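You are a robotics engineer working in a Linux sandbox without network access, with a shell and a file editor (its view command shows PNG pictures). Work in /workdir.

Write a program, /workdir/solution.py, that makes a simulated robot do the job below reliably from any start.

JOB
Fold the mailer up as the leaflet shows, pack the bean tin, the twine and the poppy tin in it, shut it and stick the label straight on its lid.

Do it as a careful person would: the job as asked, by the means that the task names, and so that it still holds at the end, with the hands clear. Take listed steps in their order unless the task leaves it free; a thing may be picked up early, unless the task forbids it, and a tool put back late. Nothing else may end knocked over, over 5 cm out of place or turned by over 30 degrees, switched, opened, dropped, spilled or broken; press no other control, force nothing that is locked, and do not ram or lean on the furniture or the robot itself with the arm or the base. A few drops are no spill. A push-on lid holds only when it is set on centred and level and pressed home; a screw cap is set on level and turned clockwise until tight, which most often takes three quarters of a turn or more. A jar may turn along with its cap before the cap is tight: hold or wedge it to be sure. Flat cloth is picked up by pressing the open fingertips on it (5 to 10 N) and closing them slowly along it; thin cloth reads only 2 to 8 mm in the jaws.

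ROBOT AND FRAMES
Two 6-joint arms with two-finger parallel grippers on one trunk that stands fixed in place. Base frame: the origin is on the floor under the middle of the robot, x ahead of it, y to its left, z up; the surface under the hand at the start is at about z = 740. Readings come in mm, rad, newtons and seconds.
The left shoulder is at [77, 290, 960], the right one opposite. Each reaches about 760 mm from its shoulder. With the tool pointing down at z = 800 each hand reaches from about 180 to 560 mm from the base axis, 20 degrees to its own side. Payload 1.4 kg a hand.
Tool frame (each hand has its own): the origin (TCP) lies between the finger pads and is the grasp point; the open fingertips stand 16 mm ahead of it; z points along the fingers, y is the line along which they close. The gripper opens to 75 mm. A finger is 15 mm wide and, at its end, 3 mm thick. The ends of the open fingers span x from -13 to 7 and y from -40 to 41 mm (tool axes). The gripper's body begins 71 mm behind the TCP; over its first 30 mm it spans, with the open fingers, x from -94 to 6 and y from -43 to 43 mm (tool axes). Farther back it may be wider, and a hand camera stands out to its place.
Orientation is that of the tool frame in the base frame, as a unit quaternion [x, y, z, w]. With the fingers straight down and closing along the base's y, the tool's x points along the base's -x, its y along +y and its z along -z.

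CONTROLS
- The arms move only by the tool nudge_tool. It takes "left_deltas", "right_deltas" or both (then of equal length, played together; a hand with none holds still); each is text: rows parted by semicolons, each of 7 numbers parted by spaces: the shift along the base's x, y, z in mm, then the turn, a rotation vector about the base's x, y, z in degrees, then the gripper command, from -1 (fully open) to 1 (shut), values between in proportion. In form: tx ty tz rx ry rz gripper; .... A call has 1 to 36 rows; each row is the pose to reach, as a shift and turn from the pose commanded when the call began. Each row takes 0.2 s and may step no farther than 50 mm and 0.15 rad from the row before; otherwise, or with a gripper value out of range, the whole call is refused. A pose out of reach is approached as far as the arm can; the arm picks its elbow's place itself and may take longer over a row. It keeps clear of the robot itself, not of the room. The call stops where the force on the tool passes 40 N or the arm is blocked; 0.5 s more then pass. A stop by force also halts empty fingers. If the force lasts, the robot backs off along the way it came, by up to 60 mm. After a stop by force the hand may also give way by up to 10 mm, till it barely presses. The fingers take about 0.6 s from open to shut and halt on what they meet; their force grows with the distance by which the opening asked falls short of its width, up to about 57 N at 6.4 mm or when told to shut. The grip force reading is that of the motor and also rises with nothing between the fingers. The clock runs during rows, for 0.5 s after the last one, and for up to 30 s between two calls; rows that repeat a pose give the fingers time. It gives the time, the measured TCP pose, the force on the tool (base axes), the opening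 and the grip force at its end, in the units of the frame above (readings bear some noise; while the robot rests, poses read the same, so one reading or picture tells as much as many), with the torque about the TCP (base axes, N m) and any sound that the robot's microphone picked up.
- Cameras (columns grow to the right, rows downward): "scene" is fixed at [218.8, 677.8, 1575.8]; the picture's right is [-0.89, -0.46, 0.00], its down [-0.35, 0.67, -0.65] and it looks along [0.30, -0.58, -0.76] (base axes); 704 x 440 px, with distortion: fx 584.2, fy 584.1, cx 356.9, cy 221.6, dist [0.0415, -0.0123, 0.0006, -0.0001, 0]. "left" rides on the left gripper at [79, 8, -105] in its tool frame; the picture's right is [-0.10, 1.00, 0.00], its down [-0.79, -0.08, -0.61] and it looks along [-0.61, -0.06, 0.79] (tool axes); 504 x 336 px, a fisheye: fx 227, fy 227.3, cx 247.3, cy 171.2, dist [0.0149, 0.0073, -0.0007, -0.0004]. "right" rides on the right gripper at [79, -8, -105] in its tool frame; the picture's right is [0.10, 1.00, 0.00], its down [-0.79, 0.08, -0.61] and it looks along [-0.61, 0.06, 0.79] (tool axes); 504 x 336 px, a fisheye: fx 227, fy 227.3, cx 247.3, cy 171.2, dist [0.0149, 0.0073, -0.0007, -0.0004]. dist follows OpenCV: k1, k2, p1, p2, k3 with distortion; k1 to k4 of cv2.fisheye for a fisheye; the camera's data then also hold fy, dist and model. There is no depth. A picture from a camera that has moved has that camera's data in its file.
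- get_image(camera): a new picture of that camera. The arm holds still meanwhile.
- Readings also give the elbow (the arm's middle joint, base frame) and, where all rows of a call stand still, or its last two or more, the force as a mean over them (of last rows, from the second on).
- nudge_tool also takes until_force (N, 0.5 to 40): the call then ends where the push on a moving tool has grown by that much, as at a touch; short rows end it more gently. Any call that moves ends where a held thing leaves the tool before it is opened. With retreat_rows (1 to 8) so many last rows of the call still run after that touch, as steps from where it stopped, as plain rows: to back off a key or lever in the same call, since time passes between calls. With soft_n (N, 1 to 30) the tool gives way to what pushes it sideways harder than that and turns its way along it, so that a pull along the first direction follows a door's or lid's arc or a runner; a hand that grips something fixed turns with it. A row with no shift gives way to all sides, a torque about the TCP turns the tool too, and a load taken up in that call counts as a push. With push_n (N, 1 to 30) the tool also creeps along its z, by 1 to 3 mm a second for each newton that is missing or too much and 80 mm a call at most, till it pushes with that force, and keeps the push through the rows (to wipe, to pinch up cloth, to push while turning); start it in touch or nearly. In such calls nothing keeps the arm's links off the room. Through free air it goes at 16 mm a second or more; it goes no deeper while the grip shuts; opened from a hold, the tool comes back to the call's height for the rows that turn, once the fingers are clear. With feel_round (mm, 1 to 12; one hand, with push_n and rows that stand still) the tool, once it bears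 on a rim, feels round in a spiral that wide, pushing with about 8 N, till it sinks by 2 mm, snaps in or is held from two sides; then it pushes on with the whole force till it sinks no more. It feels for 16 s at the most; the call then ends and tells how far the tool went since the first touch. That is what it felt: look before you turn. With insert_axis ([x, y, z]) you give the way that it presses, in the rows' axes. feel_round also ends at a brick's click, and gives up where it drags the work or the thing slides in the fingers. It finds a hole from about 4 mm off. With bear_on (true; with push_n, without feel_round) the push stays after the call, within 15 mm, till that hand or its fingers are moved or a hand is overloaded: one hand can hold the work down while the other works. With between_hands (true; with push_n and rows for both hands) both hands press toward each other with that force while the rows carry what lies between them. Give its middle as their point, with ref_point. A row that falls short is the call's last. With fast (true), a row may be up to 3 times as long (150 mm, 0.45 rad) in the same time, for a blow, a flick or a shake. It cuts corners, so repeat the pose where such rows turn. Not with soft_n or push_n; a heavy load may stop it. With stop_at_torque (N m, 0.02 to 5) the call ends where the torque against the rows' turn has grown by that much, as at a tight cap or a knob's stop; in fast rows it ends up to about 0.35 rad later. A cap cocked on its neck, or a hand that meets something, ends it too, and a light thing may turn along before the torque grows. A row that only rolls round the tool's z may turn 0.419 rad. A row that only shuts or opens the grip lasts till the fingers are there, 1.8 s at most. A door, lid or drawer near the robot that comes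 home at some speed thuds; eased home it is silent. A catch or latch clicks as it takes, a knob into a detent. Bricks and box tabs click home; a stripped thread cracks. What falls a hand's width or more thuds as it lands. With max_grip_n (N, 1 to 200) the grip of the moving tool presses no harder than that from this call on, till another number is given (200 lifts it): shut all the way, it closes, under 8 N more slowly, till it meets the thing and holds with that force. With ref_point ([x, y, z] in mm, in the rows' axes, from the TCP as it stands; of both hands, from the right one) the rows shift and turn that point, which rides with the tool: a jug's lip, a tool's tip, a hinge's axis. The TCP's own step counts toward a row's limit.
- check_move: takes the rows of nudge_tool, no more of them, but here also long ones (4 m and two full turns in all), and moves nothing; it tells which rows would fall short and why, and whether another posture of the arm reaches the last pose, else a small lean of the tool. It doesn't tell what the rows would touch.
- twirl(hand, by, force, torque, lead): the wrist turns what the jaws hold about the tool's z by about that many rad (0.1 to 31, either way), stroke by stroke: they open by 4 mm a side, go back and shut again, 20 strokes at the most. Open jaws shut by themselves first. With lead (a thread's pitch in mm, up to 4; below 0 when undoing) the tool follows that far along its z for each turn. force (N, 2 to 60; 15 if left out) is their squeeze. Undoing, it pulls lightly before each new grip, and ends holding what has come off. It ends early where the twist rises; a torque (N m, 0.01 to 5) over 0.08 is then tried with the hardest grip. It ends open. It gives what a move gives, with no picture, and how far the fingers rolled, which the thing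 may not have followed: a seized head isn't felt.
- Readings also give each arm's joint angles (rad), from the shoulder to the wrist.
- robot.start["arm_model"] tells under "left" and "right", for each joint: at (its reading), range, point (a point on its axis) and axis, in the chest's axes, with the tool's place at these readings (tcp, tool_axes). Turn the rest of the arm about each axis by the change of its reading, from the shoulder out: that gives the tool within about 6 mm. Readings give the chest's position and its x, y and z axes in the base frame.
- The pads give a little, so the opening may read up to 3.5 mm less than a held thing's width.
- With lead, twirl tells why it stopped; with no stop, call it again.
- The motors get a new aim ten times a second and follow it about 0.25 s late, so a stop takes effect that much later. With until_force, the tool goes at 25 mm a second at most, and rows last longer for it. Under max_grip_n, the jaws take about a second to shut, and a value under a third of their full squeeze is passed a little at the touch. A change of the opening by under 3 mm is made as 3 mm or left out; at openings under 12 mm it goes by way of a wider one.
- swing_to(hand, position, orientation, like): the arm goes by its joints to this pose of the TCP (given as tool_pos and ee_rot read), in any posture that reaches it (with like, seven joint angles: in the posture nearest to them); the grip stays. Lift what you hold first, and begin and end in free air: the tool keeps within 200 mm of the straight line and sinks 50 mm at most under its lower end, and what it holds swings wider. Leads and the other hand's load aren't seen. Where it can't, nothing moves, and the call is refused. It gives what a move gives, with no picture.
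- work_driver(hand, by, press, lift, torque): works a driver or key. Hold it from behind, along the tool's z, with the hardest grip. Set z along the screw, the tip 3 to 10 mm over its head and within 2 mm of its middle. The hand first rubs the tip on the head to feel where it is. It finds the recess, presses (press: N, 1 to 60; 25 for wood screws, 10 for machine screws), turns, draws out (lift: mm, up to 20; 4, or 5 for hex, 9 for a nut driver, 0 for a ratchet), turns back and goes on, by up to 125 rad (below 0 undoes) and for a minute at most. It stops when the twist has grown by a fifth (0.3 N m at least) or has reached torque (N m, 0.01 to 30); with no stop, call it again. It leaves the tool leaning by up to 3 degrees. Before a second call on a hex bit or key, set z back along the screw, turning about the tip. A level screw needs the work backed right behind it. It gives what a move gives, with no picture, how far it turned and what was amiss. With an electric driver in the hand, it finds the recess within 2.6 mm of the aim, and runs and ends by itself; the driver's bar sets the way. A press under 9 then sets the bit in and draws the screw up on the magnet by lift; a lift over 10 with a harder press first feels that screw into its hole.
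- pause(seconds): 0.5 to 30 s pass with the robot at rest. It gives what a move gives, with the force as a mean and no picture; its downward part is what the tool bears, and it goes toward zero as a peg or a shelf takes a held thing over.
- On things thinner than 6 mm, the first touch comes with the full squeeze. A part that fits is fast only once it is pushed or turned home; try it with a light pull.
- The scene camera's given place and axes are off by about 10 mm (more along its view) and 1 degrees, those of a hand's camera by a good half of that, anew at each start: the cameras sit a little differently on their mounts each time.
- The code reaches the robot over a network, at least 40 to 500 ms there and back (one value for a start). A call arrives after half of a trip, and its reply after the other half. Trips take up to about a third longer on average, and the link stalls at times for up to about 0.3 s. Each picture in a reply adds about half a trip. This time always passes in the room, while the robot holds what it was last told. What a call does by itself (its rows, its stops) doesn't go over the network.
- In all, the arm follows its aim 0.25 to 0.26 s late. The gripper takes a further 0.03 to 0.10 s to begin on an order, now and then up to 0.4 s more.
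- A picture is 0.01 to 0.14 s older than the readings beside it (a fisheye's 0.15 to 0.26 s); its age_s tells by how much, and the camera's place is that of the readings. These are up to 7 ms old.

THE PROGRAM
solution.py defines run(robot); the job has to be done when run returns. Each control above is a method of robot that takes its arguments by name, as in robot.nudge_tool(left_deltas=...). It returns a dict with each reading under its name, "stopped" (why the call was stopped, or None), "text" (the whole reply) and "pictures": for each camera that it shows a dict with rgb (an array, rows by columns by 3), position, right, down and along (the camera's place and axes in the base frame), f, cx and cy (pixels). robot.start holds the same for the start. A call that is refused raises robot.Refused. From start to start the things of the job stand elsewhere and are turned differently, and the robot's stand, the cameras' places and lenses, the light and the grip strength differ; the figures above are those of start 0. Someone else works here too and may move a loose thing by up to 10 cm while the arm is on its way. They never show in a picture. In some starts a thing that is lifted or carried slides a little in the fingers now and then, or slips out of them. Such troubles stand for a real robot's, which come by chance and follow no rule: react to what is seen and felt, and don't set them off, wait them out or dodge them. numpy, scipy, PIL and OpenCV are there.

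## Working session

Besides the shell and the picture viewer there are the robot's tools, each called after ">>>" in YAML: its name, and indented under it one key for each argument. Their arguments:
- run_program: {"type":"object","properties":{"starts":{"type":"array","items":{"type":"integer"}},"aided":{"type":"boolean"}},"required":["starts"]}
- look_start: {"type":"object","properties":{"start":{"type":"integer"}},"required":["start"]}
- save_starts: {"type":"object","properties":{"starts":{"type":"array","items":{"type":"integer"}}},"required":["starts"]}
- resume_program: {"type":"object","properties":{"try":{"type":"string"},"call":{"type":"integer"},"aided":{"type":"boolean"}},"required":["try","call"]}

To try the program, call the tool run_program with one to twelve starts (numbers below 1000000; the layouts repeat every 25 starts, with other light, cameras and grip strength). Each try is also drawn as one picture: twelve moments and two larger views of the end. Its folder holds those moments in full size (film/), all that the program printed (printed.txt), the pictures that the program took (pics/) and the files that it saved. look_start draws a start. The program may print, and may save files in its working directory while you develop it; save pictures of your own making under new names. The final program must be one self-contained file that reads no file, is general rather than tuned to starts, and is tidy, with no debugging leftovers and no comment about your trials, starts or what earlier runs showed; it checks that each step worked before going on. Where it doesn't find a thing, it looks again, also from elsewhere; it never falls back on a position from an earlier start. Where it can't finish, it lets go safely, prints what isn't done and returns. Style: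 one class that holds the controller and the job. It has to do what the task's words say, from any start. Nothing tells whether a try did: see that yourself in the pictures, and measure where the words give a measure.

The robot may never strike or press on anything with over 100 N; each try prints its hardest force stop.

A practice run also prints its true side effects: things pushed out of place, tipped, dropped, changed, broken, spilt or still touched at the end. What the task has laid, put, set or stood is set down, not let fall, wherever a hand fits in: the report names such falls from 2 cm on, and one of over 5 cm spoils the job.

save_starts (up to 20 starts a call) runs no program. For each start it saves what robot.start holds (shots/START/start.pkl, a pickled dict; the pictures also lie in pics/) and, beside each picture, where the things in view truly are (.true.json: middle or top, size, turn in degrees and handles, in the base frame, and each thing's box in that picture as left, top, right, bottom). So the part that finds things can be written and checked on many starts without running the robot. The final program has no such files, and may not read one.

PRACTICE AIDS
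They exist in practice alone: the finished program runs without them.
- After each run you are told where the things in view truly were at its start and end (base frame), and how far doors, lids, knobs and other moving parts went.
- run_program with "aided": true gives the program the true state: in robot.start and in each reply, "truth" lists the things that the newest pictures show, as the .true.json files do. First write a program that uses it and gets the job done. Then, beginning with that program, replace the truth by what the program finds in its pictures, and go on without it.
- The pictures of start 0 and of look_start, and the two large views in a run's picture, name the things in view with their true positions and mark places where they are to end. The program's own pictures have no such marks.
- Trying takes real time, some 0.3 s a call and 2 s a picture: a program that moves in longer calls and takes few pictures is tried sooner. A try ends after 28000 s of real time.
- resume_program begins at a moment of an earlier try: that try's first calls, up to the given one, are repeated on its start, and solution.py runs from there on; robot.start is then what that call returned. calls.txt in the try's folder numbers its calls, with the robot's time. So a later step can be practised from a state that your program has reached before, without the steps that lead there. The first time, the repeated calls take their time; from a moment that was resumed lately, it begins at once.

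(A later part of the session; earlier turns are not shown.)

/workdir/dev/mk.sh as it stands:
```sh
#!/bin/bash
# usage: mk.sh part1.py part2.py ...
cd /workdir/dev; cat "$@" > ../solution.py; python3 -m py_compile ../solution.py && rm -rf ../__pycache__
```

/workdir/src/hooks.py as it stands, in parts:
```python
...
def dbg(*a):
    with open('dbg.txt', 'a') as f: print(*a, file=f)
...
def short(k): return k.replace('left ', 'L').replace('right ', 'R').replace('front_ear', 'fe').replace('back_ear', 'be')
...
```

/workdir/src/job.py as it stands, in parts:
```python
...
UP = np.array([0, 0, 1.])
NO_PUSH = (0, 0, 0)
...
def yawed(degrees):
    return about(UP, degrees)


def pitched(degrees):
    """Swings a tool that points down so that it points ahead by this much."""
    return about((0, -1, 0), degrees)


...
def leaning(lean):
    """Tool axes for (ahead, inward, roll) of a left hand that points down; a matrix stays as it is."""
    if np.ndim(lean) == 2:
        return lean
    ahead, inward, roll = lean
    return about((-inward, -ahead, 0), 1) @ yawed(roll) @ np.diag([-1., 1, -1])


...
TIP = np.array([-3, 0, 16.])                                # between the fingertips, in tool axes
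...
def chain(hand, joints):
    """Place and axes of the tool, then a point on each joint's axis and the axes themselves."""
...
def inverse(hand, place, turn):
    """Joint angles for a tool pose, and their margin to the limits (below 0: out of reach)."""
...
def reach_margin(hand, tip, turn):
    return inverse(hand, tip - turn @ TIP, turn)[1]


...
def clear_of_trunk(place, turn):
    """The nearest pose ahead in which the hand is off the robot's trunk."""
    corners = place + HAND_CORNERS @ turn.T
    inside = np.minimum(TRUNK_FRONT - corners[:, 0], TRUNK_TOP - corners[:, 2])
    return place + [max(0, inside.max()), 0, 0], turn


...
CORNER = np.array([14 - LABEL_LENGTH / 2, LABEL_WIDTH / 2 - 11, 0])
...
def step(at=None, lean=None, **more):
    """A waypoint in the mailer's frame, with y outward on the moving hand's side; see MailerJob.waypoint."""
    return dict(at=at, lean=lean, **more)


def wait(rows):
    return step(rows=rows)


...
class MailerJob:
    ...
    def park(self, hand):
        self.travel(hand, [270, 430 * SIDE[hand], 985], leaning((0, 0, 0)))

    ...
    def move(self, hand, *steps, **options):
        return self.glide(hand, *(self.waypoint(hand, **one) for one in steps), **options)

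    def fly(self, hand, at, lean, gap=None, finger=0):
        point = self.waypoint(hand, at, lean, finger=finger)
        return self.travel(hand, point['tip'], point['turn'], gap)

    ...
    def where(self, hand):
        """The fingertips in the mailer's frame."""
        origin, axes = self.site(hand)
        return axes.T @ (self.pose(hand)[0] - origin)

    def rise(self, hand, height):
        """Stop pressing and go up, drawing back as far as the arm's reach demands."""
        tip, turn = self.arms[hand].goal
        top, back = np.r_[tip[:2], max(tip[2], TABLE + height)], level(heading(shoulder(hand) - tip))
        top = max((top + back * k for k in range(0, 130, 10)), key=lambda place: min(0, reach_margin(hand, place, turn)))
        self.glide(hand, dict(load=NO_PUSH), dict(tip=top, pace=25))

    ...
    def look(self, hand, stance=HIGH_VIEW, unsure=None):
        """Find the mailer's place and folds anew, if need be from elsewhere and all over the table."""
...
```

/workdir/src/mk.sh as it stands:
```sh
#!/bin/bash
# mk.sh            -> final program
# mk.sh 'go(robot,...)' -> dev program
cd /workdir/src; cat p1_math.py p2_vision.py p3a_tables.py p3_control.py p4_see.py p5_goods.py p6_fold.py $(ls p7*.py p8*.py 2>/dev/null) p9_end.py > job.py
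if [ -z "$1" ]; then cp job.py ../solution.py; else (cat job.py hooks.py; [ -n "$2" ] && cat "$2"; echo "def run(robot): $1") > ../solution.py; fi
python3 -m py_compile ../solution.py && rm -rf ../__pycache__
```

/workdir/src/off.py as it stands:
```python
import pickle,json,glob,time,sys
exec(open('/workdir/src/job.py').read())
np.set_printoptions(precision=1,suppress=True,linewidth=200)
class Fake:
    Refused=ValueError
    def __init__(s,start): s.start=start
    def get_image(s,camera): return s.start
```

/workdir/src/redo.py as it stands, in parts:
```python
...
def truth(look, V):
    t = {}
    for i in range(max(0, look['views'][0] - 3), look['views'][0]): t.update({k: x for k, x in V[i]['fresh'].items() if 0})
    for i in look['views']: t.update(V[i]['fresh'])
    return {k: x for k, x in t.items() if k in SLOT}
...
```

View /workdir/runs/079_start5/film.png

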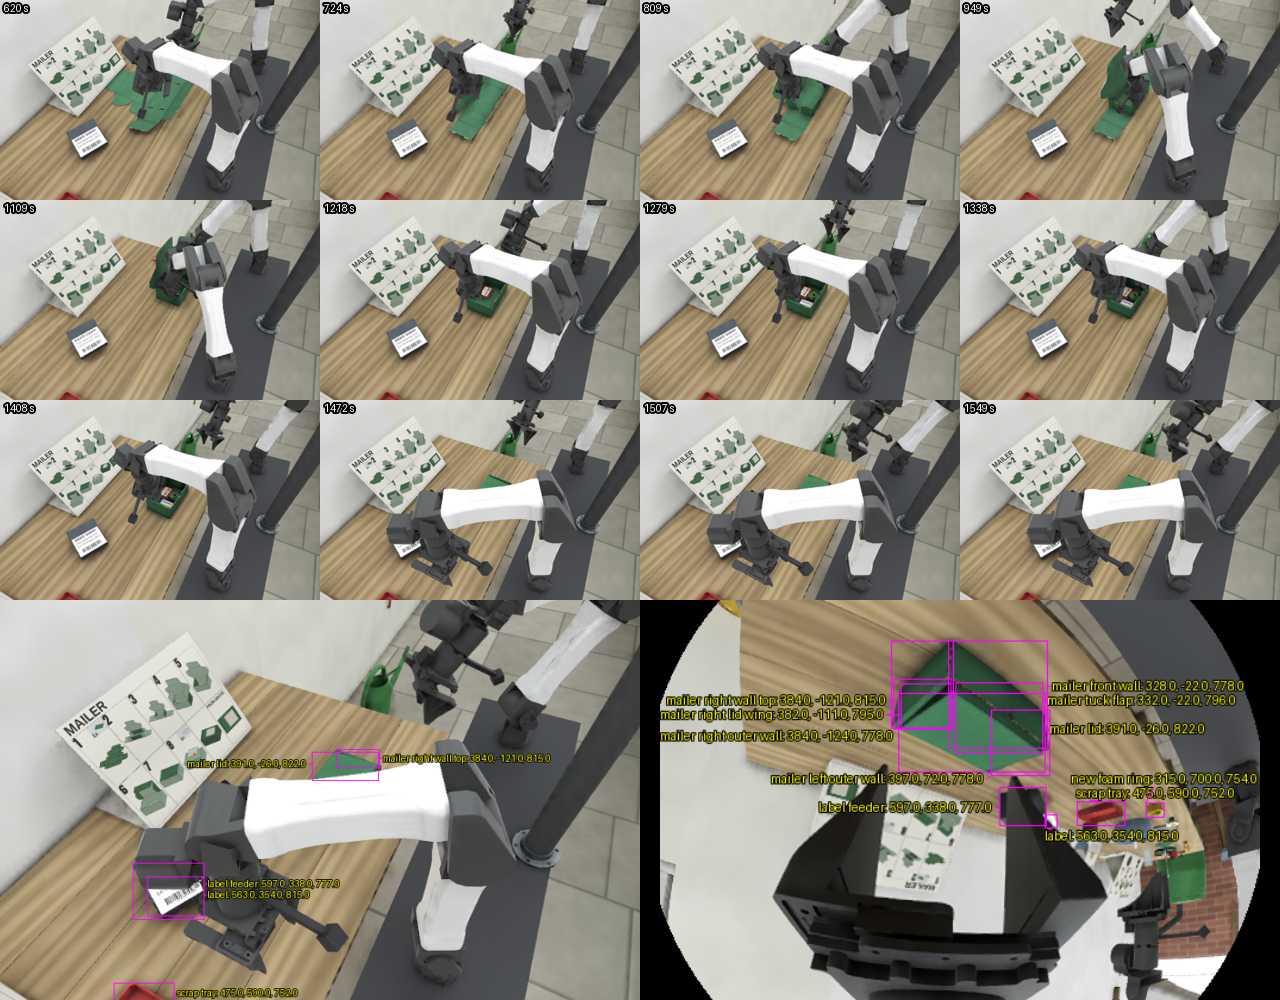

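```bash
cd /workdir; cat runs/079_start5/printed.txt | tail -30; tail -60 runs/079_start5/calls.txt | cut -c1-200 | head -70; ls runs/079_start5/pics | tail -20; cat src/p5_goods.py
```

```text
Stopped: the shut mailer cannot be turned. Not done: the label.
609 1429.0 s nudge_tool
610 1430.6 s nudge_tool
611 1432.3 s nudge_tool
612 1433.9 s nudge_tool
613 1435.3 s nudge_tool
614 1437.5 s nudge_tool
615 1439.7 s nudge_tool
616 1441.9 s nudge_tool
617 1444.1 s nudge_tool
618 1446.3 s nudge_tool
619 1448.5 s nudge_tool
620 1453.7 s nudge_tool
621 1455.5 s nudge_tool
622 1458.0 s nudge_tool
623 1458.5 s get_image
624 1459.2 s get_image
625 1459.9 s get_image
626 1463.2 s nudge_tool
627 1463.8 s get_image
628 1467.6 s nudge_tool
629 1469.5 s nudge_tool
630 1470.0 s get_image
631 1470.7 s get_image
632 1471.5 s get_image
633 1475.5 s nudge_tool
634 1478.9 s nudge_tool
635 1482.1 s nudge_tool
636 1484.0 s nudge_tool
637 1487.6 s nudge_tool
638 1488.1 s get_image
639 1488.8 s get_image
640 1489.6 s get_image
641 1492.6 s nudge_tool
642 1496.0 s nudge_tool
643 1499.2 s nudge_tool
644 1501.1 s nudge_tool
645 1504.7 s nudge_tool
646 1505.2 s get_image
647 1505.9 s get_image
648 1506.7 s get_image
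649 1509.8 s nudge_tool
650 1513.2 s nudge_tool
651 1516.3 s nudge_tool
652 1518.2 s nudge_tool
653 1521.8 s nudge_tool
654 1522.3 s get_image
655 1523.1 s get_image
656 1523.8 s get_image
657 1526.8 s nudge_tool
658 1530.2 s nudge_tool
659 1533.4 s nudge_tool
660 1535.2 s nudge_tool
661 1538.8 s nudge_tool
662 1539.3 s get_image
663 1540.0 s get_image
664 1540.8 s get_image
665 1543.5 s nudge_tool
666 1544.9 s nudge_tool
667 1547.0 s nudge_tool
668 1548.6 s nudge_tool
699_scene.json
699_scene.png
705_right.json
705_right.png
706_left.json
706_left.png
707_scene.json
707_scene.png
713_right.json
713_right.png
714_left.json
714_left.png
715_scene.json
715_scene.png
721_right.json
721_right.png
722_left.json
722_left.png
723_scene.json
723_scene.png
    # ------------------------------------------------------------ finding the goods and the label

    def spot(self, view, name):
        """The best match for a thing in a picture, or None."""
        mask, sure = colour_of(view, name)
        if name == 'twine':
            card = np.zeros(mask.shape, np.uint8)
            lines = sight_lines(view, np.c_[columns, rows])
            card[rows, columns] = np.isfinite(depths(panel_frames(self.state), view.eye, lines)).any(0)
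            mask &= cv2.dilate(card, np.ones((9, 9), np.uint8)) == 0
        fits = []
        for contour in blobs(mask, sure & mask):
            fit = fit_shape(view, contour, GOODS.get(name, LABEL))
            x, y, _ = fit.place
            sides = (150, 580) if name == 'label' else (self.table.right - 60, 330)
            if self.table.near - 30 < x < self.table.far + 70 and sides[0] < y < sides[1] and (x < self.table.far or y < -200):
                fits.append(fit)
        return min(fits, key=lambda fit: fit.miss, default=None)

    def search(self, name, tolerance=14):
        """Look for a thing with the scene camera, then from above its side of the table; False if it is not found."""
        hand = 'left' if name == 'label' else 'right'
        best = None
        for x, y, roll in ((0, 0, 0), (330, 270, 50), (450, 330, 0), (330, 340, -70)):
            if x:
                self.travel(hand, [x, y * SIDE[hand], 960], yawed(roll * SIDE[hand]) @ leaning((3, 0, 0)), FULL_GAP)
            seen = self.spot(self.see(hand if x else 'scene'), name)
            best = min(filter(None, (best, seen)), key=lambda fit: fit.miss, default=None)
            if best and best.miss < 3.5:
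                break
        if best is None or best.miss > tolerance:
            return False
        self.things[name] = best
        return True

    def find(self, name):
        if not self.search(name):
            raise RuntimeError(f'the {name} is not found')

    def footprint(self, name, margin=0):
        thing, shape = self.things[name], GOODS.get(name, FEEDER)
        corners = cv2.convexHull(np.float32(shape[:, :2]))[:, 0]
        corners = corners * (1 + margin / np.abs(corners).max(0))
        return corners @ yawed(thing.yaw)[:2, :2].T + thing.place[:2]

    def distance_map(self, without, outlines=()):
        """For each place on the table, the distance to the mailer, the other goods and these outlines."""
        taken = drawn([*panel_outlines(self.state), *outlines,
                       *(self.footprint(name) for name in self.things if name != without)])
        return cv2.distanceTransform(1 - taken, cv2.DIST_L2, 5) * MAP_CELL

    # ------------------------------------------------------------ handling the goods

    def grasp(self, name, pitches):
        """Tool axes for taking a thing across its width, or None if it is out of reach or hemmed in."""
        thing = self.things[name]
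        others = [np.float32(self.footprint(other)) for other in self.things if other != name]
        others += [np.float32(outline[:, :2]) for outline in panel_outlines(self.state) if outline[:, 2].max() > TABLE + 25]
        for pitch in pitches:
            choices = []
            for yaw in range(-105, 106, 15) if name == 'twine' else (thing.yaw - 180, thing.yaw, thing.yaw + 180):
                turn = yawed(yaw) @ leaning((pitch, 0, 0))
                tip = thing.place + 4 * UP
                margin = min(reach_margin('right', tip - turn[:, 2] * back, turn) for back in (0, 110))
                room = min((-cv2.pointPolygonTest(other, (tip + turn[:, 1] * k)[:2].tolist(), True)
                            for other in others for k in (-37, 37)), default=99)
                corners = tip + (HAND_CORNERS - TIP) @ turn.T
                if margin > 0.04 and room > 5 and corners[:, 0].min() > TRUNK_FRONT + 10:
                    choices.append((min(margin, 0.4) + min(room, 30) / 100, yaw, turn))
            if choices:
                return max(choices)[2]
        return None

    def drag_pose(self, name):
        """Tool axes with which the shut fingertips reach the top of a thing."""
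        return reaching('right', [self.things[name].place + 8 * UP], 90)[1]

    def hover(self, name, pitches):
        """Stand over a thing till the hand's camera confirms its place; gives the grasp, if there is one."""
        for _ in range(5):
            before, grasp = self.things[name], self.grasp(name, pitches)
            turn = self.drag_pose(name) if grasp is None else grasp
            self.travel('right', before.place + 25 * UP - 100 * turn[:, 2], turn, FULL_GAP)
            seen = self.spot(self.see('right'), name)
            if seen is None or seen.miss > 8:
                self.rise('right', 220)
                self.find(name)
                continue
            self.things[name] = seen
            if np.linalg.norm(seen.place - before.place) < 12 and (name == 'twine' or abs(wrapped(seen.yaw - before.yaw, 180)) < 12):
                return self.grasp(name, pitches)
        raise RuntimeError(f'the {name} does not show clearly')

    def free_place(self, name, outlines, cost):
        """The best place within easy reach where a thing is clear of all else."""
        points = map_points()
        x, y = points[..., 0], points[..., 1]
        reach = np.linalg.norm(points[..., :2] - shoulder('right')[:2], axis=-1)
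        allowed = ((reach > 250) & (reach < 528) & (y < -60) & (y > self.table.right + 40)
                   & (x > max(self.table.near + 45, 290)) & (x < self.table.far - 50))
        crowding = np.maximum(0, 48 - self.distance_map(name, outlines))
        return points.reshape(-1, 3)[np.where(allowed, cost(points) + 30 * crowding, np.inf).argmin()]

    def draw_nearer(self, name):
        """Slide a thing to a free place nearer by with the fingertips on its top."""
        start, turn = self.things[name].place, self.drag_pose(name)
        free = self.distance_map(name)

        def cost(points):
            passing = [sample(free, ((start + (points - start) * part)[..., :2] - MAP_CORNER)[..., ::-1] / MAP_CELL)
                       for part in (0.3, 0.5, 0.75)]
            return (np.linalg.norm(points - [430, -320, TABLE], axis=-1) + 0.5 * np.linalg.norm(points - start, axis=-1)
                    + 6 * np.maximum(0, 40 - np.min(passing, axis=0)))

        goal, top = self.free_place(name, [], cost), GOODS[name][:, 2].max() * UP
        touch = level(heading(start - shoulder('right'))) * (-14 if name == 'twine' else 0) + top
        self.travel('right', start + touch + 25 * UP - 45 * turn[:, 2], turn, 0)
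        self.glide('right', dict(tip=start + touch + 12 * UP), dict(tip=start + touch, pace=4))
        self.slide('right', goal + touch, turn, 9)
        self.rise('right', 90)
        self.things[name].place = goal

    def holding(self):
        return 40 < self.opening('right') < 60

    def pick(self, name, pitches):
        """Take a thing by its sides and lift it; gives the tool's axes in the grasp."""
        for _ in range(7):
            turn = self.hover(name, pitches)
            if turn is None:
                self.draw_nearer(name)
                continue
            tip = self.things[name].place + 4 * UP
            self.glide('right', dict(tip=tip + 45 * UP, turn=turn, pace=20), dict(tip=tip + 22 * UP, pace=6), {})
            drift = (self.pose('right')[0] - self.arms['right'].goal[0]) * [0.6, 0.6, 0]
            self.glide('right', dict(tip=tip - drift, pace=4), dict(gap=0, rows=6), max_grip_n=22)
            if self.holding():
                self.glide('right', dict(tip=tip + 38 * UP))
            if self.holding():
                return turn
            self.glide('right', dict(gap=FULL_GAP, rows=4), dict(tip=tip + 60 * UP), max_grip_n=200)
        raise RuntimeError(f'the {name} cannot be picked up')

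    def clear_away(self, outlines):
        """Set the goods that lie within these outlines, or awkwardly, down beside them."""
        zone = drawn(outlines)
        for attempt in range(8):
            in_the_way = [name for name in GOODS if (drawn([self.footprint(name, 4)]) & zone).any()
                          or attempt < 3 and self.grasp(name, [12]) is None]
            if not in_the_way:
                return
            name = min(in_the_way, key=lambda one: np.linalg.norm(self.things[one].place - shoulder('right')))
            turn = self.pick(name, (16, 23, 30))
            goal = self.free_place(name, outlines, lambda points: np.linalg.norm(points - [560, -380, TABLE], axis=-1))
            turn = yawed(-heading(turn[:, 2])) @ turn
            self.glide('right', dict(tip=goal + 42 * UP, turn=turn, pace=20))
            if self.holding():
                self.glide('right', dict(tip=goal + 12 * UP, pace=6), dict(tip=goal + 2 * UP, pace=3), dict(load=-2 * UP, rows=2))
                self.things[name] = Record(place=goal, yaw=0)
            lost = not self.holding()
            self.glide('right', dict(gap=68, rows=4), dict(load=NO_PUSH), dict(tip=goal + 60 * UP, pace=15), max_grip_n=200)
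            if lost:
                self.rise('right', 220)
                self.find(name)
        raise RuntimeError('the goods cannot be cleared away')
```

```bash
cd /workdir/src
cat > x4.py <<'E'
def lidtest(d):
    def rep(tag):
        T = d.truth
        dbg(tag, ' '.join('%s=%.1f' % (short(k), d.fresh[k]) for k in ('lid', 'tuck', 'front', 'back', 'left wing', 'right wing', 'left inner', 'right inner', 'x', 'y', 'yaw') if k in d.fresh), np.round(d.where('right')))
    d.verbose = False
    d.park('left'); d.look('right'); rep('start')
    for k in ('mailer', 'mailer lid', 'mailer tuck flap', 'mailer left lid wing', 'mailer left inner wall', 'mailer front wall'): dbg(d.truth.get(k))
    def press(at, force, slow, hold=2, shear=(0, 0)):
        d.fly('right', (*at, 110), (8, 12, 0), 0)
        d.move('right', step((*at, 96)), step((*at, 74), pace=4), step(push=(0, 0, -force), rows=4), wait(hold)); rep(f'  pressed {at} {force}')
        if any(shear):
            d.move('right', step(push=(*shear, -force), rows=3), wait(2)); rep('  sheared')
        if slow: d.move('right', step(push=NO_PUSH, rows=6), step((*at, 100), pace=2))
        d.rise('right', 130); rep(f'released slow={slow}')
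    press((0, 0), 7, True); press((0, 0), 7, False); press((-45, 0), 12, True, 10); press((-45, 0), 12, False); press((-45, 0), 22, True, 5)
    press((0, 0), 7, True, shear=(3, -4)); press((-20, 0), 12, True, 10); press((-52, 0), 28, False, 5); press((30, 40), 5, False)
E
./mk.sh "go(robot,'079_start5/shut',extra=lidtest,limit=500)" x4.py
```

```text
(no output)
```

>>> resume_program:
  try: "079_start5"
  call: 625
  aided: true

```text
start 5: the program ran to its end; ended at 1567 s after 38 calls; force stops 0; side effects: none; picture: runs/080_start5/film.png
truly, at the start (base frame, mm): mailer middle [338.0, 90.0, 741.0], turned -72.0 degrees; bean tin middle [409.0, -267.0, 748.0], turned -84.0 degrees; mailer inside top [342.0, 91.0, 743.0], turned -72.0 degrees; twine middle [505.0, -284.0, 749.0], turned -120.0 degrees; poppy tin middle [306.0, -339.0, 748.0], turned 155.0 degrees; label middle [563.0, 354.0, 815.0], turned -117.0 degrees; mailer right inner wall middle [404.0, -114.0, 741.0], turned to 0.0 degrees (shut 90.0, open 0.0); mailer front wall middle [245.0, 59.0, 741.0], turned to 0.0 degrees (shut 90.0, open 0.0); mailer right wall top middle [392.0, -77.0, 741.0], turned to 0.0 degrees (shut 90.0, open 0.0); mailer left outer wall middle [296.0, 218.0, 741.0], turned to 0.0 degrees (shut 90.0, open 0.0); mailer back wall middle [431.0, 120.0, 741.0], turned to -0.0 degrees (shut 90.0, open 0.0); mailer left front ear middle [208.0, 176.0, 741.0], turned to -0.0 degrees (shut 90.0, open 0.0); mailer right outer wall middle [380.0, -39.0, 741.0], turned to 0.0 degrees (shut 90.0, open 0.0); mailer right front ear middle [284.0, -57.0, 741.0], turned to -0.0 degrees (shut 90.0, open 0.0); mailer left back ear middle [392.0, 236.0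, 741.0], turned to 0.0 degrees (shut 90.0, open 0.0); mailer left wall top middle [284.0, 256.0, 741.0], turned to 0.0 degrees (shut 90.0, open 0.0)
truly, at the end (base frame, mm): label middle [563.0, 354.0, 815.0], turned -117.0 degrees; mailer right wall top middle [388.0, -113.0, 815.0], turned to 80.8 degrees (shut 90.0, open 0.0); mailer lid middle [396.0, -19.0, 812.0], turned to 91.2 degrees (shut 90.0, open 0.0); mailer right lid wing middle [390.0, -104.0, 785.0], turned to 93.8 degrees (shut 90.0, open 0.0); mailer right inner wall middle [388.0, -110.0, 780.0], turned to 98.6 degrees (shut 90.0, open 0.0); mailer right outer wall middle [387.0, -117.0, 778.0], turned to 89.7 degrees (shut 90.0, open 0.0); mailer right front ear middle [354.0, -111.0, 777.0], turned to 89.6 degrees (shut 90.0, open 0.0); mailer back wall middle [456.0, -24.0, 778.0], turned to 91.0 degrees (shut 90.0, open 0.0); mailer tuck flap middle [337.0, -14.0, 777.0], turned to 88.4 degrees (shut 90.0, open 0.0); mailer front wall middle [334.0, -14.0, 778.0], turned to 89.3 degrees (shut 90.0, open 0.0); mailer left wall top middle [403.0, 76.0, 815.0], turned to 82.6 degrees (shut 90.0, open 0.0); mailer left inner wall middle [403.0, 72.0, 779.0], turned to 96.8 degrees (shut 90.0, open 0.0); mailer left outer wall middle [403.0, 80.0, 778.0], turned to 89.7 degrees (shut 90.0, open 0.0); mailer left front ear middle [369.0, 79.0, 777.0], turned to 89.6 degrees (shut 90.0, open 0.0); scrap tray middle [475.0, 590.0, 752.0], turned -90.0 degrees; new foam ring middle [315.0, 700.0, 754.0], turned 0.0 degrees
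truly, parts that move: mailer right inner wall turns from 90 (shut) to 0 (open) degrees: 0 at the start, 0 to 98.6 on the way, 98.6 at the end; mailer front wall turns from 90 (shut) to 0 (open) degrees: 0 at the start, 0 to 90.1 on the way, 89.3 at the end; mailer right wall top turns from 90 (shut) to 0 (open) degrees: 0 at the start, 0 to 80.8 on the way, 80.8 at the end; mailer left outer wall turns from 90 (shut) to 0 (open) degrees: 0 at the start, 0 to 89.7 on the way, 89.7 at the end; mailer back wall turns from 90 (shut) to 0 (open) degrees: -0 at the start, -0 to 91.1 on the way, 91 at the end; mailer left front ear turns from 90 (shut) to 0 (open) degrees: -0 at the start, -0 to 89.6 on the way, 89.6 at the end; mailer right outer wall turns from 90 (shut) to 0 (open) degrees: 0 at the start, 0 to 89.7 on the way, 89.7 at the end; mailer right front ear turns from 90 (shut) to 0 (open) degrees: -0 at the start, -0 to 89.6 on the way, 89.6 at the end
```

```bash
cd /workdir; cat runs/080*/dbg.txt | cut -c1-420
```

```text
630 LOOK r 751 0.89  | off: x-2 | 
start lid=91.2 front=89.3 Linner=96.8 Rinner=98.6 [-30. 199. 233.]
{'name': 'mailer', 'centre': [386.0, -29.0, 741.0], 'size': [196.0, 123.0, 3.0], 'yaw': -94.0, 'tilt': 0, 'foot_top_z': [740.0, 743.0]}
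{'name': 'mailer lid', 'centre': [386.0, -29.0, 812.0], 'moves': 'turns', 'axis': [-0.07, -1.0, 0.0], 'pivot': [446.0, -33.0, 814.0], 'now': 91.2, 'shut_open': [90.0, 0.0]}
{'name': 'mailer tuck flap', 'centre': [327.0, -25.0, 777.0], 'handles': [[328.0, -25.0, 752.0]], 'moves': 'turns', 'axis': [-0.07, -1.0, 0.0], 'pivot': [327.0, -25.0, 810.0], 'now': 88.5, 'shut_open': [90.0, 0.0]}
{'name': 'mailer left lid wing', 'centre': [393.0, 56.0, 785.0], 'handles': [[383.0, 55.0, 756.0]], 'moves': 'turns', 'axis': [-1.0, 0.07, -0.04], 'pivot': [394.0, 58.0, 812.0], 'now': 93.8, 'shut_open': [90.0, 0.0]}
{'name': 'mailer left inner wall', 'centre': [393.0, 62.0, 779.0], 'handles': [[393.0, 62.0, 751.0]], 'moves': 'turns', 'axis': [1.0, -0.07, 0.0], 'pivot': [393.0, 63.0, 815.0], 'now': 96.8, 'shut_open': [90.0, 0.0]}
{'name': 'mailer front wall', 'centre': [324.0, -25.0, 778.0], 'moves': 'turns', 'axis': [0.07, 1.0, 0.0], 'pivot': [325.0, -25.0, 741.0], 'now': 89.3, 'shut_open': [90.0, 0.0]}
  pressed (0, 0) 7 lid=91.2 front=89.3 Linner=96.8 Rinner=98.6 [-2.  0. 72.]
released slow=True lid=91.1 front=89.3 Linner=96.8 Rinner=98.6 [  4.  -2. 130.]
  pressed (0, 0) 7 lid=91.2 front=89.3 Linner=96.8 Rinner=98.6 [-0.  2. 72.]
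released slow=False lid=91.2 front=89.3 Linner=96.8 Rinner=98.6 [  5.  -3. 131.]
  pressed (-45, 0) 12 lid=91.2 front=89.3 Linner=96.8 Rinner=98.6 [-47.   1.  70.]
released slow=True lid=91.0 front=89.3 Linner=96.8 Rinner=98.6 [-40.  -3. 132.]
  pressed (-45, 0) 12 lid=91.2 front=89.3 Linner=96.8 Rinner=98.6 [-47.   1.  70.]
released slow=False lid=91.1 front=89.3 Linner=96.8 Rinner=98.6 [-40.  -4. 132.]
  pressed (-45, 0) 22 lid=91.2 front=89.3 Linner=96.8 Rinner=98.6 [-50.   6.  67.]
released slow=True lid=91.1 front=89.3 Linner=96.8 Rinner=98.6 [-40.  -2. 131.]
  pressed (0, 0) 7 lid=91.2 front=89.3 Linner=96.8 Rinner=98.6 [-3.  1. 72.]
  sheared lid=91.2 front=89.3 Linner=96.8 Rinner=98.6 [  8. -12.  73.]
released slow=True lid=91.2 front=89.4 Linner=96.8 Rinner=98.6 [  1.  -5. 132.]
  pressed (-20, 0) 12 lid=91.3 front=89.4 Linner=96.8 Rinner=98.6 [-23.  -0.  70.]
released slow=True lid=91.0 front=89.4 Linner=96.8 Rinner=98.6 [-15.  -2. 131.]
  pressed (-52, 0) 28 lid=89.7 front=89.3 Linner=96.8 Rinner=98.6 [-58.   7.  65.]
released slow=False lid=89.7 front=89.3 Linner=96.8 Rinner=98.6 [-48.  -4. 131.]
  pressed (30, 40) 5 lid=91.2 front=89.4 Linner=96.8 Rinner=98.6 [29. 40. 74.]
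released slow=False lid=91.2 front=89.3 Linner=96.8 Rinner=98.6 [ 34.  37. 132.]
END 663 real 147
```

```bash
cd /workdir/src
cat dry.py; sed -n 1,140p p1_math.py | grep -n "^def \|^[A-Z_]* =" ; grep -n "^def \|^[A-Z_]* =" p1_math.py | tail -32; grep -n "^def \|^[A-Z_]* =" p2_vision.py; sed -n '/^def colour_of/,$p' p2_vision.py
```

```text
exec(open('/workdir/src/off.py').read())
import traceback
class DryRobot:
    Refused=ValueError
    def __init__(s,start): s.start=dict(start); s.r=dict(start,text='',stopped=None); s.n=0; s.rows=0
    def set(s,h,p,R): s.r=dict(s.r); s.r[h+'_tool_pos']=p; s.r[h+'_ee_rot']=Rotation.from_matrix(R).as_quat(); return s.r
    def nudge_tool(s,**k):
        h='left' if 'left_deltas' in k else 'right'; rows=k[h+'_deltas'].split(';'); v=np.array(rows[-1].split(),float); s.n+=1; s.rows+=len(rows)
        s.r[h+'_opening']=48 if v[6]>0.99 else (1-v[6])*37.5; s.r[h+'_grip_force']=12; s.r['text']='click click'
        a=s.job.arms[h]; return s.set(h,*forward(h,a.joints))
    def swing_to(s,hand,position,orientation,like): return s.set(hand,np.array(position),Rotation.from_quat(orientation).as_matrix())
class Dry(MailerJob):
    def __init__(s,x,y,yaw=0):
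        super().__init__(DryRobot(pickle.load(open('/workdir/shots/1/start.pkl','rb')))); s.robot.job=s; s.state=flat_state(x,y,yaw); s.bad={}
        s.table=Record(near=210,right=-404,far=720); s.work_x,s.work_y,s.feeder_side=x,y,300
    def flag(s,kind,v):
        tag=[f.name for f in traceback.extract_stack() if f.name not in('flag','solve','play','glide','move','sweep','travel','fly','<lambda>','<genexpr>','insist')][-1]
        s.bad[tag,kind]=max(v,s.bad.get((tag,kind),0))
    def solve(s,hand,tip,turn,motion):
        m=reach_margin(hand,tip,turn)
        if m<0.06:
            t=within_reach(hand,tip,turn); d=np.degrees(np.linalg.norm(rotvec(t@turn.T))); j=inverse(hand,tip-turn@TIP,turn)[0]; k=np.minimum(j-JOINT_LOW,JOINT_HIGH-j)
            s.flag(hand[0]+(' tilt' if d else ' j%d'%(k.argmin()+1) if k.min()<=m+1e-6 else ' span'),d or -m*100)
        p=tip-turn@TIP; t=(clear_of_trunk(p,turn)[0]-p)[0]
        if t>0: s.flag(hand[0]+' trunk',t)
        return inverse(hand,p,turn)[0] if m<-0.25 and not d else super().solve(hand,tip,turn,motion)
    def look(s,hand,stance=HIGH_VIEW,unsure=None):
        s.fly(hand,*stance)
        for k in unsure or ():
            if s.angle(k)==0 and k not in('lid','base') and stance is LOW_VIEW: s.expect({k:18})
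    def find(s,name): pass
    def search(s,*a): return True
    def pick(s,name,p): s.travel('right',[480,-330,780],leaning((p[0],0,0)),0)
def dry(x,y,yaw=0,label=(456,367,2),skip=1):
    d=Dry(x,y,yaw); d.things={n:Record(place=np.array([480,-330,740.]),yaw=0) for n in GOODS}; d.things['label']=Record(place=np.array([*label[:2],740.]),yaw=label[2])
    if skip>1: d.expect({k:90 for k in PARTS[1:]})
    for n,f in d.stages()[skip:]: f()
    print((x,y,yaw) if skip==1 else (label,d.plan_label_grip()),d.robot.n,d.robot.rows,'; '.join('%s %s %.0f'%(*k,v) for k,v in d.bad.items()))
if __name__=='__main__':
    for a in((346,-40),(380,0),(380,-60,3),(400,-30,3)): dry(*a)
    for L in [(602,398,-27),(456,309,31),(385,418,-32),(370,376,35),(303,336,-33),(300,300,0),(300,460,35),(300,460,-35),(300,300,35),(600,460,-36),(330,330,-10)]: dry(390,-30,0,L,10)
14:HANDS = ('left', 'right')
15:SIDE = {'left': 1, 'right': -1}
16:OTHER = {'left': 'right', 'right': 'left'}
17:TABLE = 740.
18:UP = np.array([0, 0, 1.])
19:NO_PUSH = (0, 0, 0)
24:def unit(vector):
28:def rotation(vector):
33:def rotvec(matrix):
37:def about(axis, degrees):
41:def yawed(degrees):
45:def pitched(degrees):
50:def heading(vector):
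54:def wrapped(degrees, period=360):
58:def level(degrees):
63:def leaning(lean):
73:JOINT_LOW = np.array([-2.583, -1.536, 0.035, -1.536, 0.035, -2.059])
74:JOINT_HIGH = np.array([3.019, 2.059, 3.054, 1.536, 3.107, 2.059])
75:JOINT_MIDDLE = np.array([0, 0.5, 1.5, 1, 1.57, 0])
76:STIFFNESS = np.array([80, 80, 80, 10, 10, 10.])             # N m / rad
77:FRICTION_LAG = np.array([9, 29, 20, 18, 17, 18]) * 1e-3     # by which a moving joint trails
78:FRICTION_BIAS = np.array([0, -4, -2, 0, 0, 0]) * 1e-3
79:LINK_MASSES = np.array([1.47, 0.98, 0.47, 0.40, 0.7])
81:FLANGE_TO_TOOL = np.array([[0, 0, 1.], [0, 1, 0], [-1, 0, 0]])
82:WRIST_TO_TCP = np.array([44, 0, 166.4])
83:TIP = np.array([-3, 0, 16.])                                # between the fingertips, in tool axes
84:FULL_GAP = 75.
85:HAND_CORNERS = np.array([(x, y, z) for xs, half, zs in (((-10, 4), 41, (16,)), ((-94, 7), 60, (-62, -72)),
92:ERROR_SIZES = np.r_[[.03] * 6, [4] * 3, [.01] * 3, [.005] * 3, .02, .05, .05, [.01] * 12,
96:def shoulder(hand):
100:def chain(hand, joints):
114:def forward(hand, joints):
118:def inverse(hand, place, turn):
138:def reach_margin(hand, tip, turn):
84:FULL_GAP = 75.
85:HAND_CORNERS = np.array([(x, y, z) for xs, half, zs in (((-10, 4), 41, (16,)), ((-94, 7), 60, (-62, -72)),
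92:ERROR_SIZES = np.r_[[.03] * 6, [4] * 3, [.01] * 3, [.005] * 3, .02, .05, .05, [.01] * 12,
96:def shoulder(hand):
100:def chain(hand, joints):
114:def forward(hand, joints):
118:def inverse(hand, place, turn):
138:def reach_margin(hand, tip, turn):
142:def reaching(hand, tips, roll=0):
151:def within_reach(hand, tip, turn):
158:def tip_jacobian(hand, joints):
164:def gravity_torques(hand, joints):
171:def true_pose(hand, errors, joints, motion):
180:def hand_camera(hand, errors, tip, turn):
188:def clear_of_trunk(place, turn):
195:def between(start, end, count):
202:def strides(start, end, shift, turn):
207:def short_rows(start, rows):
215:CARD = 3.
220:def oblong(x0, x1, y0, y1):
224:def mailer_panels():
254:PANELS = mailer_panels()
255:PARTS = list(PANELS)
256:PARENTS = [None if parent is None else PARTS.index(parent) for parent, *_ in PANELS.values()]
257:CREASE_POINTS = np.array([(*point, 0.) for _, point, _, _ in PANELS.values()])
258:CREASE_AXES = np.array([(*axis, 0.) for _, _, axis, _ in PANELS.values()])
260:SLOT = {name: k for k, name in enumerate(['x', 'y', 'z', 'roll', 'pitch', 'yaw'] + PARTS)}
263:def flat_state(x, y, yaw):
267:def panel_frames(state):
278:def panel(name, **angles):
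288:def on_panel(name, point, **angles):
293:def panel_outlines(state):
3:CARD_TINT = np.array([0.46, 0.21])      # logs of green over red and of green over blue, in white light
7:def project(view, points):
21:def sight_lines(view, pixels):
34:def onto_level(view, lines, height=TABLE):
39:def sample(image, pixels):
44:def tints(rgb):
49:def colour_cast(rgb):
56:def colour_layers(rgb, cast):
67:def usable_part(view):
78:def map_points():
83:def drawn(outlines):
92:def from_above(view, layer):
98:def edge_marks(spacing=7):
111:def blank_raster():
121:def carried_by():
130:RASTER_ZERO = np.array([145, 260])
135:def depths(frames, eye, lines):
147:def unhidden(view, lines, distances):
155:def silhouette(view, frames):
172:def edge_offsets(view, pixels, normals, reach):
187:def corrected(view, change):
192:def fit_edges(views, state, spread, reaches):
233:def green_votes(view):
238:def best_state(views, candidates, costs):
253:def search_table(view, state, yaws):
270:TIN = np.array([(x, y, z) for x in (-35, 35) for y in (-24, 24) for z in (10, 16)], float)      # its coloured lid
271:REEL = np.array([(*level(angle)[:2] * 27, z) for angle in range(0, 360, 15) for z in (2, 17)])
272:GOODS = {'bean tin': TIN, 'twine': REEL, 'poppy tin': TIN}
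274:LABEL = np.array([(x * LABEL_LENGTH / 2, y * LABEL_WIDTH / 2, FEEDER_HEIGHT) for x in (-1, 1) for y in (-1, 1)])
275:FEEDER = np.array([(x, y, 0.) for x, y in oblong(-46, 96, -60, 60)])       # with the label, about its middle
276:COMPASS = np.array([level(angle)[:2] for angle in range(0, 360, 8)])
279:def colour_of(view, name):
294:def blobs(mask, sure):
303:def fit_shape(view, contour, shape):
def colour_of(view, name):
    """The pixels that may have the colour of a thing, and those that surely have."""
    red, blue = view.over_red, view.over_blue
    if name == 'bean tin':
        strength = -(red + 0.6 * blue) / 0.13 * (blue > -0.12)
    elif name == 'poppy tin':
        strength = -blue / 0.1 * (red < -0.02)
    elif name == 'twine':
        strength = red / 0.18 * (blue > 0.12)
    else:
        strength = 2. * ((np.abs(red) < 0.1) & (np.abs(blue) < 0.1) & (view.bright > 140) | (view.bright > 240))
    strength = strength * (view.bright > 18) * view.usable
    return strength > 1, strength > 1.9


def blobs(mask, sure):
    """The border pixels of each patch in a mask that has sure pixels; small gaps do not part a patch."""
    mask, square = np.uint8(mask), np.ones((3, 3), np.uint8)
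    patches = cv2.connectedComponents(cv2.dilate(mask, square))[1]
    rows, columns = np.nonzero(mask - cv2.erode(mask, square))
    borders = [np.c_[columns, rows][patches[rows, columns] == k] for k in np.flatnonzero(np.bincount(patches[sure]) > 15)]
    return [border.astype(float) for border in borders if len(border) > 35]


def fit_shape(view, contour, shape):
    """Place and yaw of a convex shape on the table that fills a contour, and by how much it misses."""
    height = TABLE + shape[:, 2].max()
    outline = onto_level(view, sight_lines(view, contour), height)
    extents = (outline @ COMPASS.T).max(0)
    place, yaw = np.r_[(outline.min(0) + outline.max(0)) / 2, TABLE], 0
    for span in (90, 8, 1.5):
        trials = []
        for angle in yaw + np.linspace(-span, span, 19):
            corners = onto_level(view, place + shape @ yawed(angle).T - view.eye, height)
            gaps = extents - (corners @ COMPASS.T).max(0)
            shift = 2 * gaps @ COMPASS / len(COMPASS)
            trials.append((np.std(gaps - COMPASS @ shift), angle, gaps.mean(), shift))
        miss, yaw, excess, shift = min(trials, key=lambda trial: trial[0])
        place[:2] += shift
    return Record(place=place, yaw=wrapped(yaw, 180), miss=np.hypot(miss, excess / 2))
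```

```bash
cd /workdir/src; ./mk.sh; cat > /tmp/t1.py <<'E'
exec(open('/workdir/src/off.py').read())
def arc(angle,corner): return np.array([46 - 77 * np.cos(np.radians(angle)), CORNER[1] * corner, 77 + 77 * np.sin(np.radians(angle))])
for roll in (-90,90):
  for corner in (1,-1):
    for (x,y) in ((390,-30),(425,-45),(425,0)):
      out=[]
      for yaw in (15,0,-10,-20,-30,-40,-50,-60):
        R=yawed(yaw); turn=R@pitched(62)@leaning((0,0,roll)); m=9; tr=0
        for p in (arc(45,corner)+30*UP,arc(3,corner),arc(3,corner)-[42,0,0],arc(3,corner)+[-42,15,60]):
            tip=np.array([x,y,741.5])+R@p; m=min(m,reach_margin('left',tip,turn)); pl=tip-turn@TIP; tr=max(tr,(clear_of_trunk(pl,turn)[0]-pl)[0])
        out.append('%5.2f/%2.0f'%(m,tr))
      print(roll,corner,x,y,' '.join(out))
print('feeder')
import glob,json
for L in [(602,398,-27),(456,309,31),(385,418,-32),(370,376,35),(303,336,-33),(300,300,0),(300,460,35),(300,460,-35),(300,300,35),(600,460,-36),(330,330,-10),(563,354,-27),(456,367,2),(456,367,-10),(456,367,-20)]:
    out=[]
    for roll in (-90,90):
      for corner in (1,-1):
        for pitch in (62,46):
          f=yawed(L[2]); tip=np.array([*L[:2],740.])+f@(CORNER*[1,corner,1])+76*UP; turn=f@pitched(pitch)@leaning((0,0,roll))
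          places=[tip+f@o-turn@TIP for o in ((-22,0,4),(0,0,0),(0,-40*corner,110))]
          out.append('%5.2f'%min(inverse('left',p,turn)[1]-(clear_of_trunk(p,turn)[0]-p)[0]/50 for p in places))
      out.append('|')
    print(L,' '.join(out))
E
python3 /tmp/t1.py; ls /workdir/shots
```

```text
-90 1 390 -30  0.45/ 0  0.53/ 0  0.58/ 0  0.42/ 0  0.31/ 0  0.26/ 0  0.26/ 0  0.20/ 0
-90 1 425 -45  0.46/ 0  0.57/ 0  0.68/ 0  0.53/ 0  0.44/ 0  0.40/ 0  0.35/ 0  0.19/ 0
-90 1 425 0  0.46/ 0  0.60/ 0  0.50/ 0  0.37/ 0  0.30/ 0  0.28/ 0  0.28/ 0  0.10/ 0
-90 -1 390 -30  0.45/ 0  0.50/ 0  0.59/ 0  0.71/11  0.53/18  0.38/17  0.26/10  0.20/ 0
-90 -1 425 -45  0.29/ 0  0.53/ 0  0.63/ 0  0.77/ 0  0.63/ 0  0.49/ 0  0.39/ 0  0.34/ 0
-90 -1 425 0  0.46/ 0  0.55/ 0  0.66/ 0  0.63/ 0  0.46/ 0  0.33/ 0  0.24/ 0  0.22/ 0
90 1 390 -30 -1.08/ 5 -0.39/ 0 -0.04/ 0  0.21/ 0  0.20/ 0  0.26/ 0  0.38/ 0  0.55/ 0
90 1 425 -45 -0.90/ 0 -0.26/ 0  0.04/ 0  0.26/ 0  0.35/ 0  0.42/ 0  0.54/ 0  0.71/ 0
90 1 425 0 -0.80/ 0 -0.17/ 0  0.12/ 0  0.22/ 0  0.25/ 0  0.35/ 0  0.49/ 0  0.68/ 0
90 -1 390 -30 -1.08/ 0 -0.53/ 0 -0.22/ 0  0.03/ 4  0.23/10  0.26/10  0.26/10  0.32/ 0
90 -1 425 -45 -0.94/ 0 -0.41/ 0 -0.13/ 0  0.09/ 0  0.27/ 0  0.40/ 0  0.41/ 0  0.47/ 0
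90 -1 425 0 -0.86/ 0 -0.34/ 0 -0.07/ 0  0.15/ 0  0.31/ 0  0.28/ 0  0.31/ 0  0.40/ 0
feeder
(602, 398, -27) -0.13 -0.26 -0.02 -0.14 |  0.64  0.69  0.71  0.85 |
(456, 309, 31)  0.30  0.45  0.61  0.79 |  0.02 -0.04 -0.14 -0.23 |
(385, 418, -32) -1.07 -0.94 -1.20 -0.87 |  0.45  0.74  0.39  0.67 |
(370, 376, 35) -0.33  0.08  0.28  0.40 | -2.24 -0.25 -0.10 -0.14 |
(303, 336, -33) -1.42 -1.59 -1.97 -1.81 |  0.12  0.59 -0.29 -0.32 |
(300, 300, 0) -2.31 -0.74 -0.82 -0.64 | -0.82 -0.64 -2.31 -0.74 |
(300, 460, 35) -2.69 -0.74 -0.45  0.00 | -1.54 -0.81 -2.69 -0.68 |
(300, 460, -35) -0.99 -1.22 -1.49 -1.48 |  0.16  0.37 -0.11  0.13 |
(300, 300, 35) -0.44 -0.44  0.12  0.47 | -2.13 -1.51 -1.50 -1.50 |
(600, 460, -36) -0.54 -0.61 -0.44 -0.52 |  0.17 -0.04  0.51  0.18 |
(330, 330, -10) -0.71 -0.23 -2.41 -0.58 | -0.13  0.22 -1.03 -0.20 |
(563, 354, -27) -0.07 -0.19  0.05 -0.06 |  0.67  0.89  0.75  0.94 |
(456, 367, 2)  0.09  0.27  0.07  0.25 |  0.25  0.43  0.09  0.27 |
(456, 367, -10)  0.11  0.03  0.01  0.19 |  0.46  0.62  0.18  0.35 |
(456, 367, -20) -0.12 -0.22  0.04 -0.03 |  0.61  0.81  0.31  0.47 |
0
1
10
11
2
3
4
5
6
7
8
9
```

```bash
cd /workdir/src; cat > /tmp/t2.py <<'E'
exec(open('/workdir/src/off.py').read())
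import itertools
def arc(angle,corner): return np.array([46 - 77 * np.cos(np.radians(angle)), CORNER[1] * corner, 77 + 77 * np.sin(np.radians(angle))])
def spheres(hand,tip,turn,half=4):
    j=inverse(hand,tip-turn@TIP,turn)[0]; place, turn, points, _ = chain(hand, j)
    links = np.vstack([np.linspace(points[k], points[k + 1], 6) for k in (1, 2, 3)])
    parts = np.array([(-44, 0, -140, 45), (-44, 0, -85, 62), (-20, 0, -35, 28 + half / 2), (0, half, 0, 16),(0, -half, 0, 16), (85, 0, -113, 30), (35, 0, -116, 20)])
    return np.vstack([np.c_[links, np.full(len(links), 45)], np.c_[place + parts[:, :3] @ turn.T, parts[:, 3]]])
def gap(a,b): return (np.linalg.norm(a[:,None,:3]-b[None,:,:3],axis=-1)-a[:,None,3]-b[None,:,3]).min()
def ev(at,lean,cases):
    res=[]
    for roll,corner,x,y,yaw in cases:
        R=yawed(yaw); o=np.array([x,y,741.5]); turn=R@pitched(62)@leaning((0,0,roll))
        L=spheres('left',o+R@arc(3,corner),turn); ax=R*[1,-1,1]; t=ax@leaning(lean)*[1,-1,1]
        g=min(gap(L,spheres('right',o+ax@[*at,z],t)) for z in (76,125)); m=min(reach_margin('right',o+ax@[*at,z],t) for z in (76,125))
        res.append((g,m))
    return np.array(res)
cases=[(-90,c,385,-30,-3) for c in (1,-1)]+[(90,c,*p) for c in (1,-1) for p in ((412,-40,-28),(425,-50,-45))]
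print(np.round(ev((12,22),(5,30,-30),cases),2).T)
out=[]
for at in ((12,22),(25,0),(25,22),(30,-10)):
  for lean in itertools.product((-20,-10,0,10),(10,20,30,40),(-90,-60,-30,0)):
    r=ev(at,lean,cases); out.append((min(r[:,0].min(),300*r[:,1].min()),at,lean,np.round(r[:,0]),r[:,1].min().round(2)))
for o in sorted(out,key=lambda k:-k[0])[:14]: print(o)
E
python3 /tmp/t2.py
```

```text
[[ 45.5 -24.8  47.6  47.6  13.8  13.8]
 [  0.9   0.9   1.1   1.    1.1   1. ]]
(np.float64(52.57995471540187), (30, -10), (-20, 30, -90), array([56., 53., 53., 53., 56., 56.]), np.float64(0.26))
(np.float64(51.726132826388294), (30, -10), (-20, 30, -60), array([55., 53., 52., 52., 56., 56.]), np.float64(0.2))
(np.float64(51.644602971210176), (30, -10), (-20, 40, -60), array([56., 52., 53., 53., 55., 55.]), np.float64(0.38))
(np.float64(51.487002425593104), (30, -10), (-20, 40, -90), array([57., 51., 54., 54., 54., 54.]), np.float64(0.43))
(np.float64(50.31670990567706), (30, -10), (-10, 30, -90), array([53., 50., 51., 51., 53., 53.]), np.float64(0.56))
(np.float64(49.847164882818404), (30, -10), (-10, 20, -90), array([52., 52., 50., 50., 54., 54.]), np.float64(0.37))
(np.float64(48.11565367327829), (30, -10), (-10, 40, -90), array([54., 48., 52., 52., 50., 50.]), np.float64(0.74))
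(np.float64(46.79038810240172), (30, -10), (-10, 10, -90), array([48., 53., 47., 47., 56., 56.]), np.float64(0.16))
(np.float64(45.96052424196313), (30, -10), (-20, 30, 0), array([55., 46., 52., 52., 56., 56.]), np.float64(0.21))
(np.float64(45.09375116317776), (30, -10), (-10, 20, -60), array([51., 45., 48., 48., 55., 55.]), np.float64(0.32))
(np.float64(43.84473270933748), (25, 0), (-20, 30, -60), array([56., 44., 53., 53., 47., 47.]), np.float64(0.23))
(np.float64(43.704789863787866), (25, 0), (-20, 30, -90), array([58., 44., 55., 55., 46., 46.]), np.float64(0.28))
(np.float64(43.626369946476885), (25, 0), (-10, 10, -90), array([48., 44., 46., 46., 47., 47.]), np.float64(0.2))
(np.float64(43.433887153976244), (25, 0), (-10, 10, -60), array([51., 44., 48., 48., 47., 47.]), np.float64(0.14))
```

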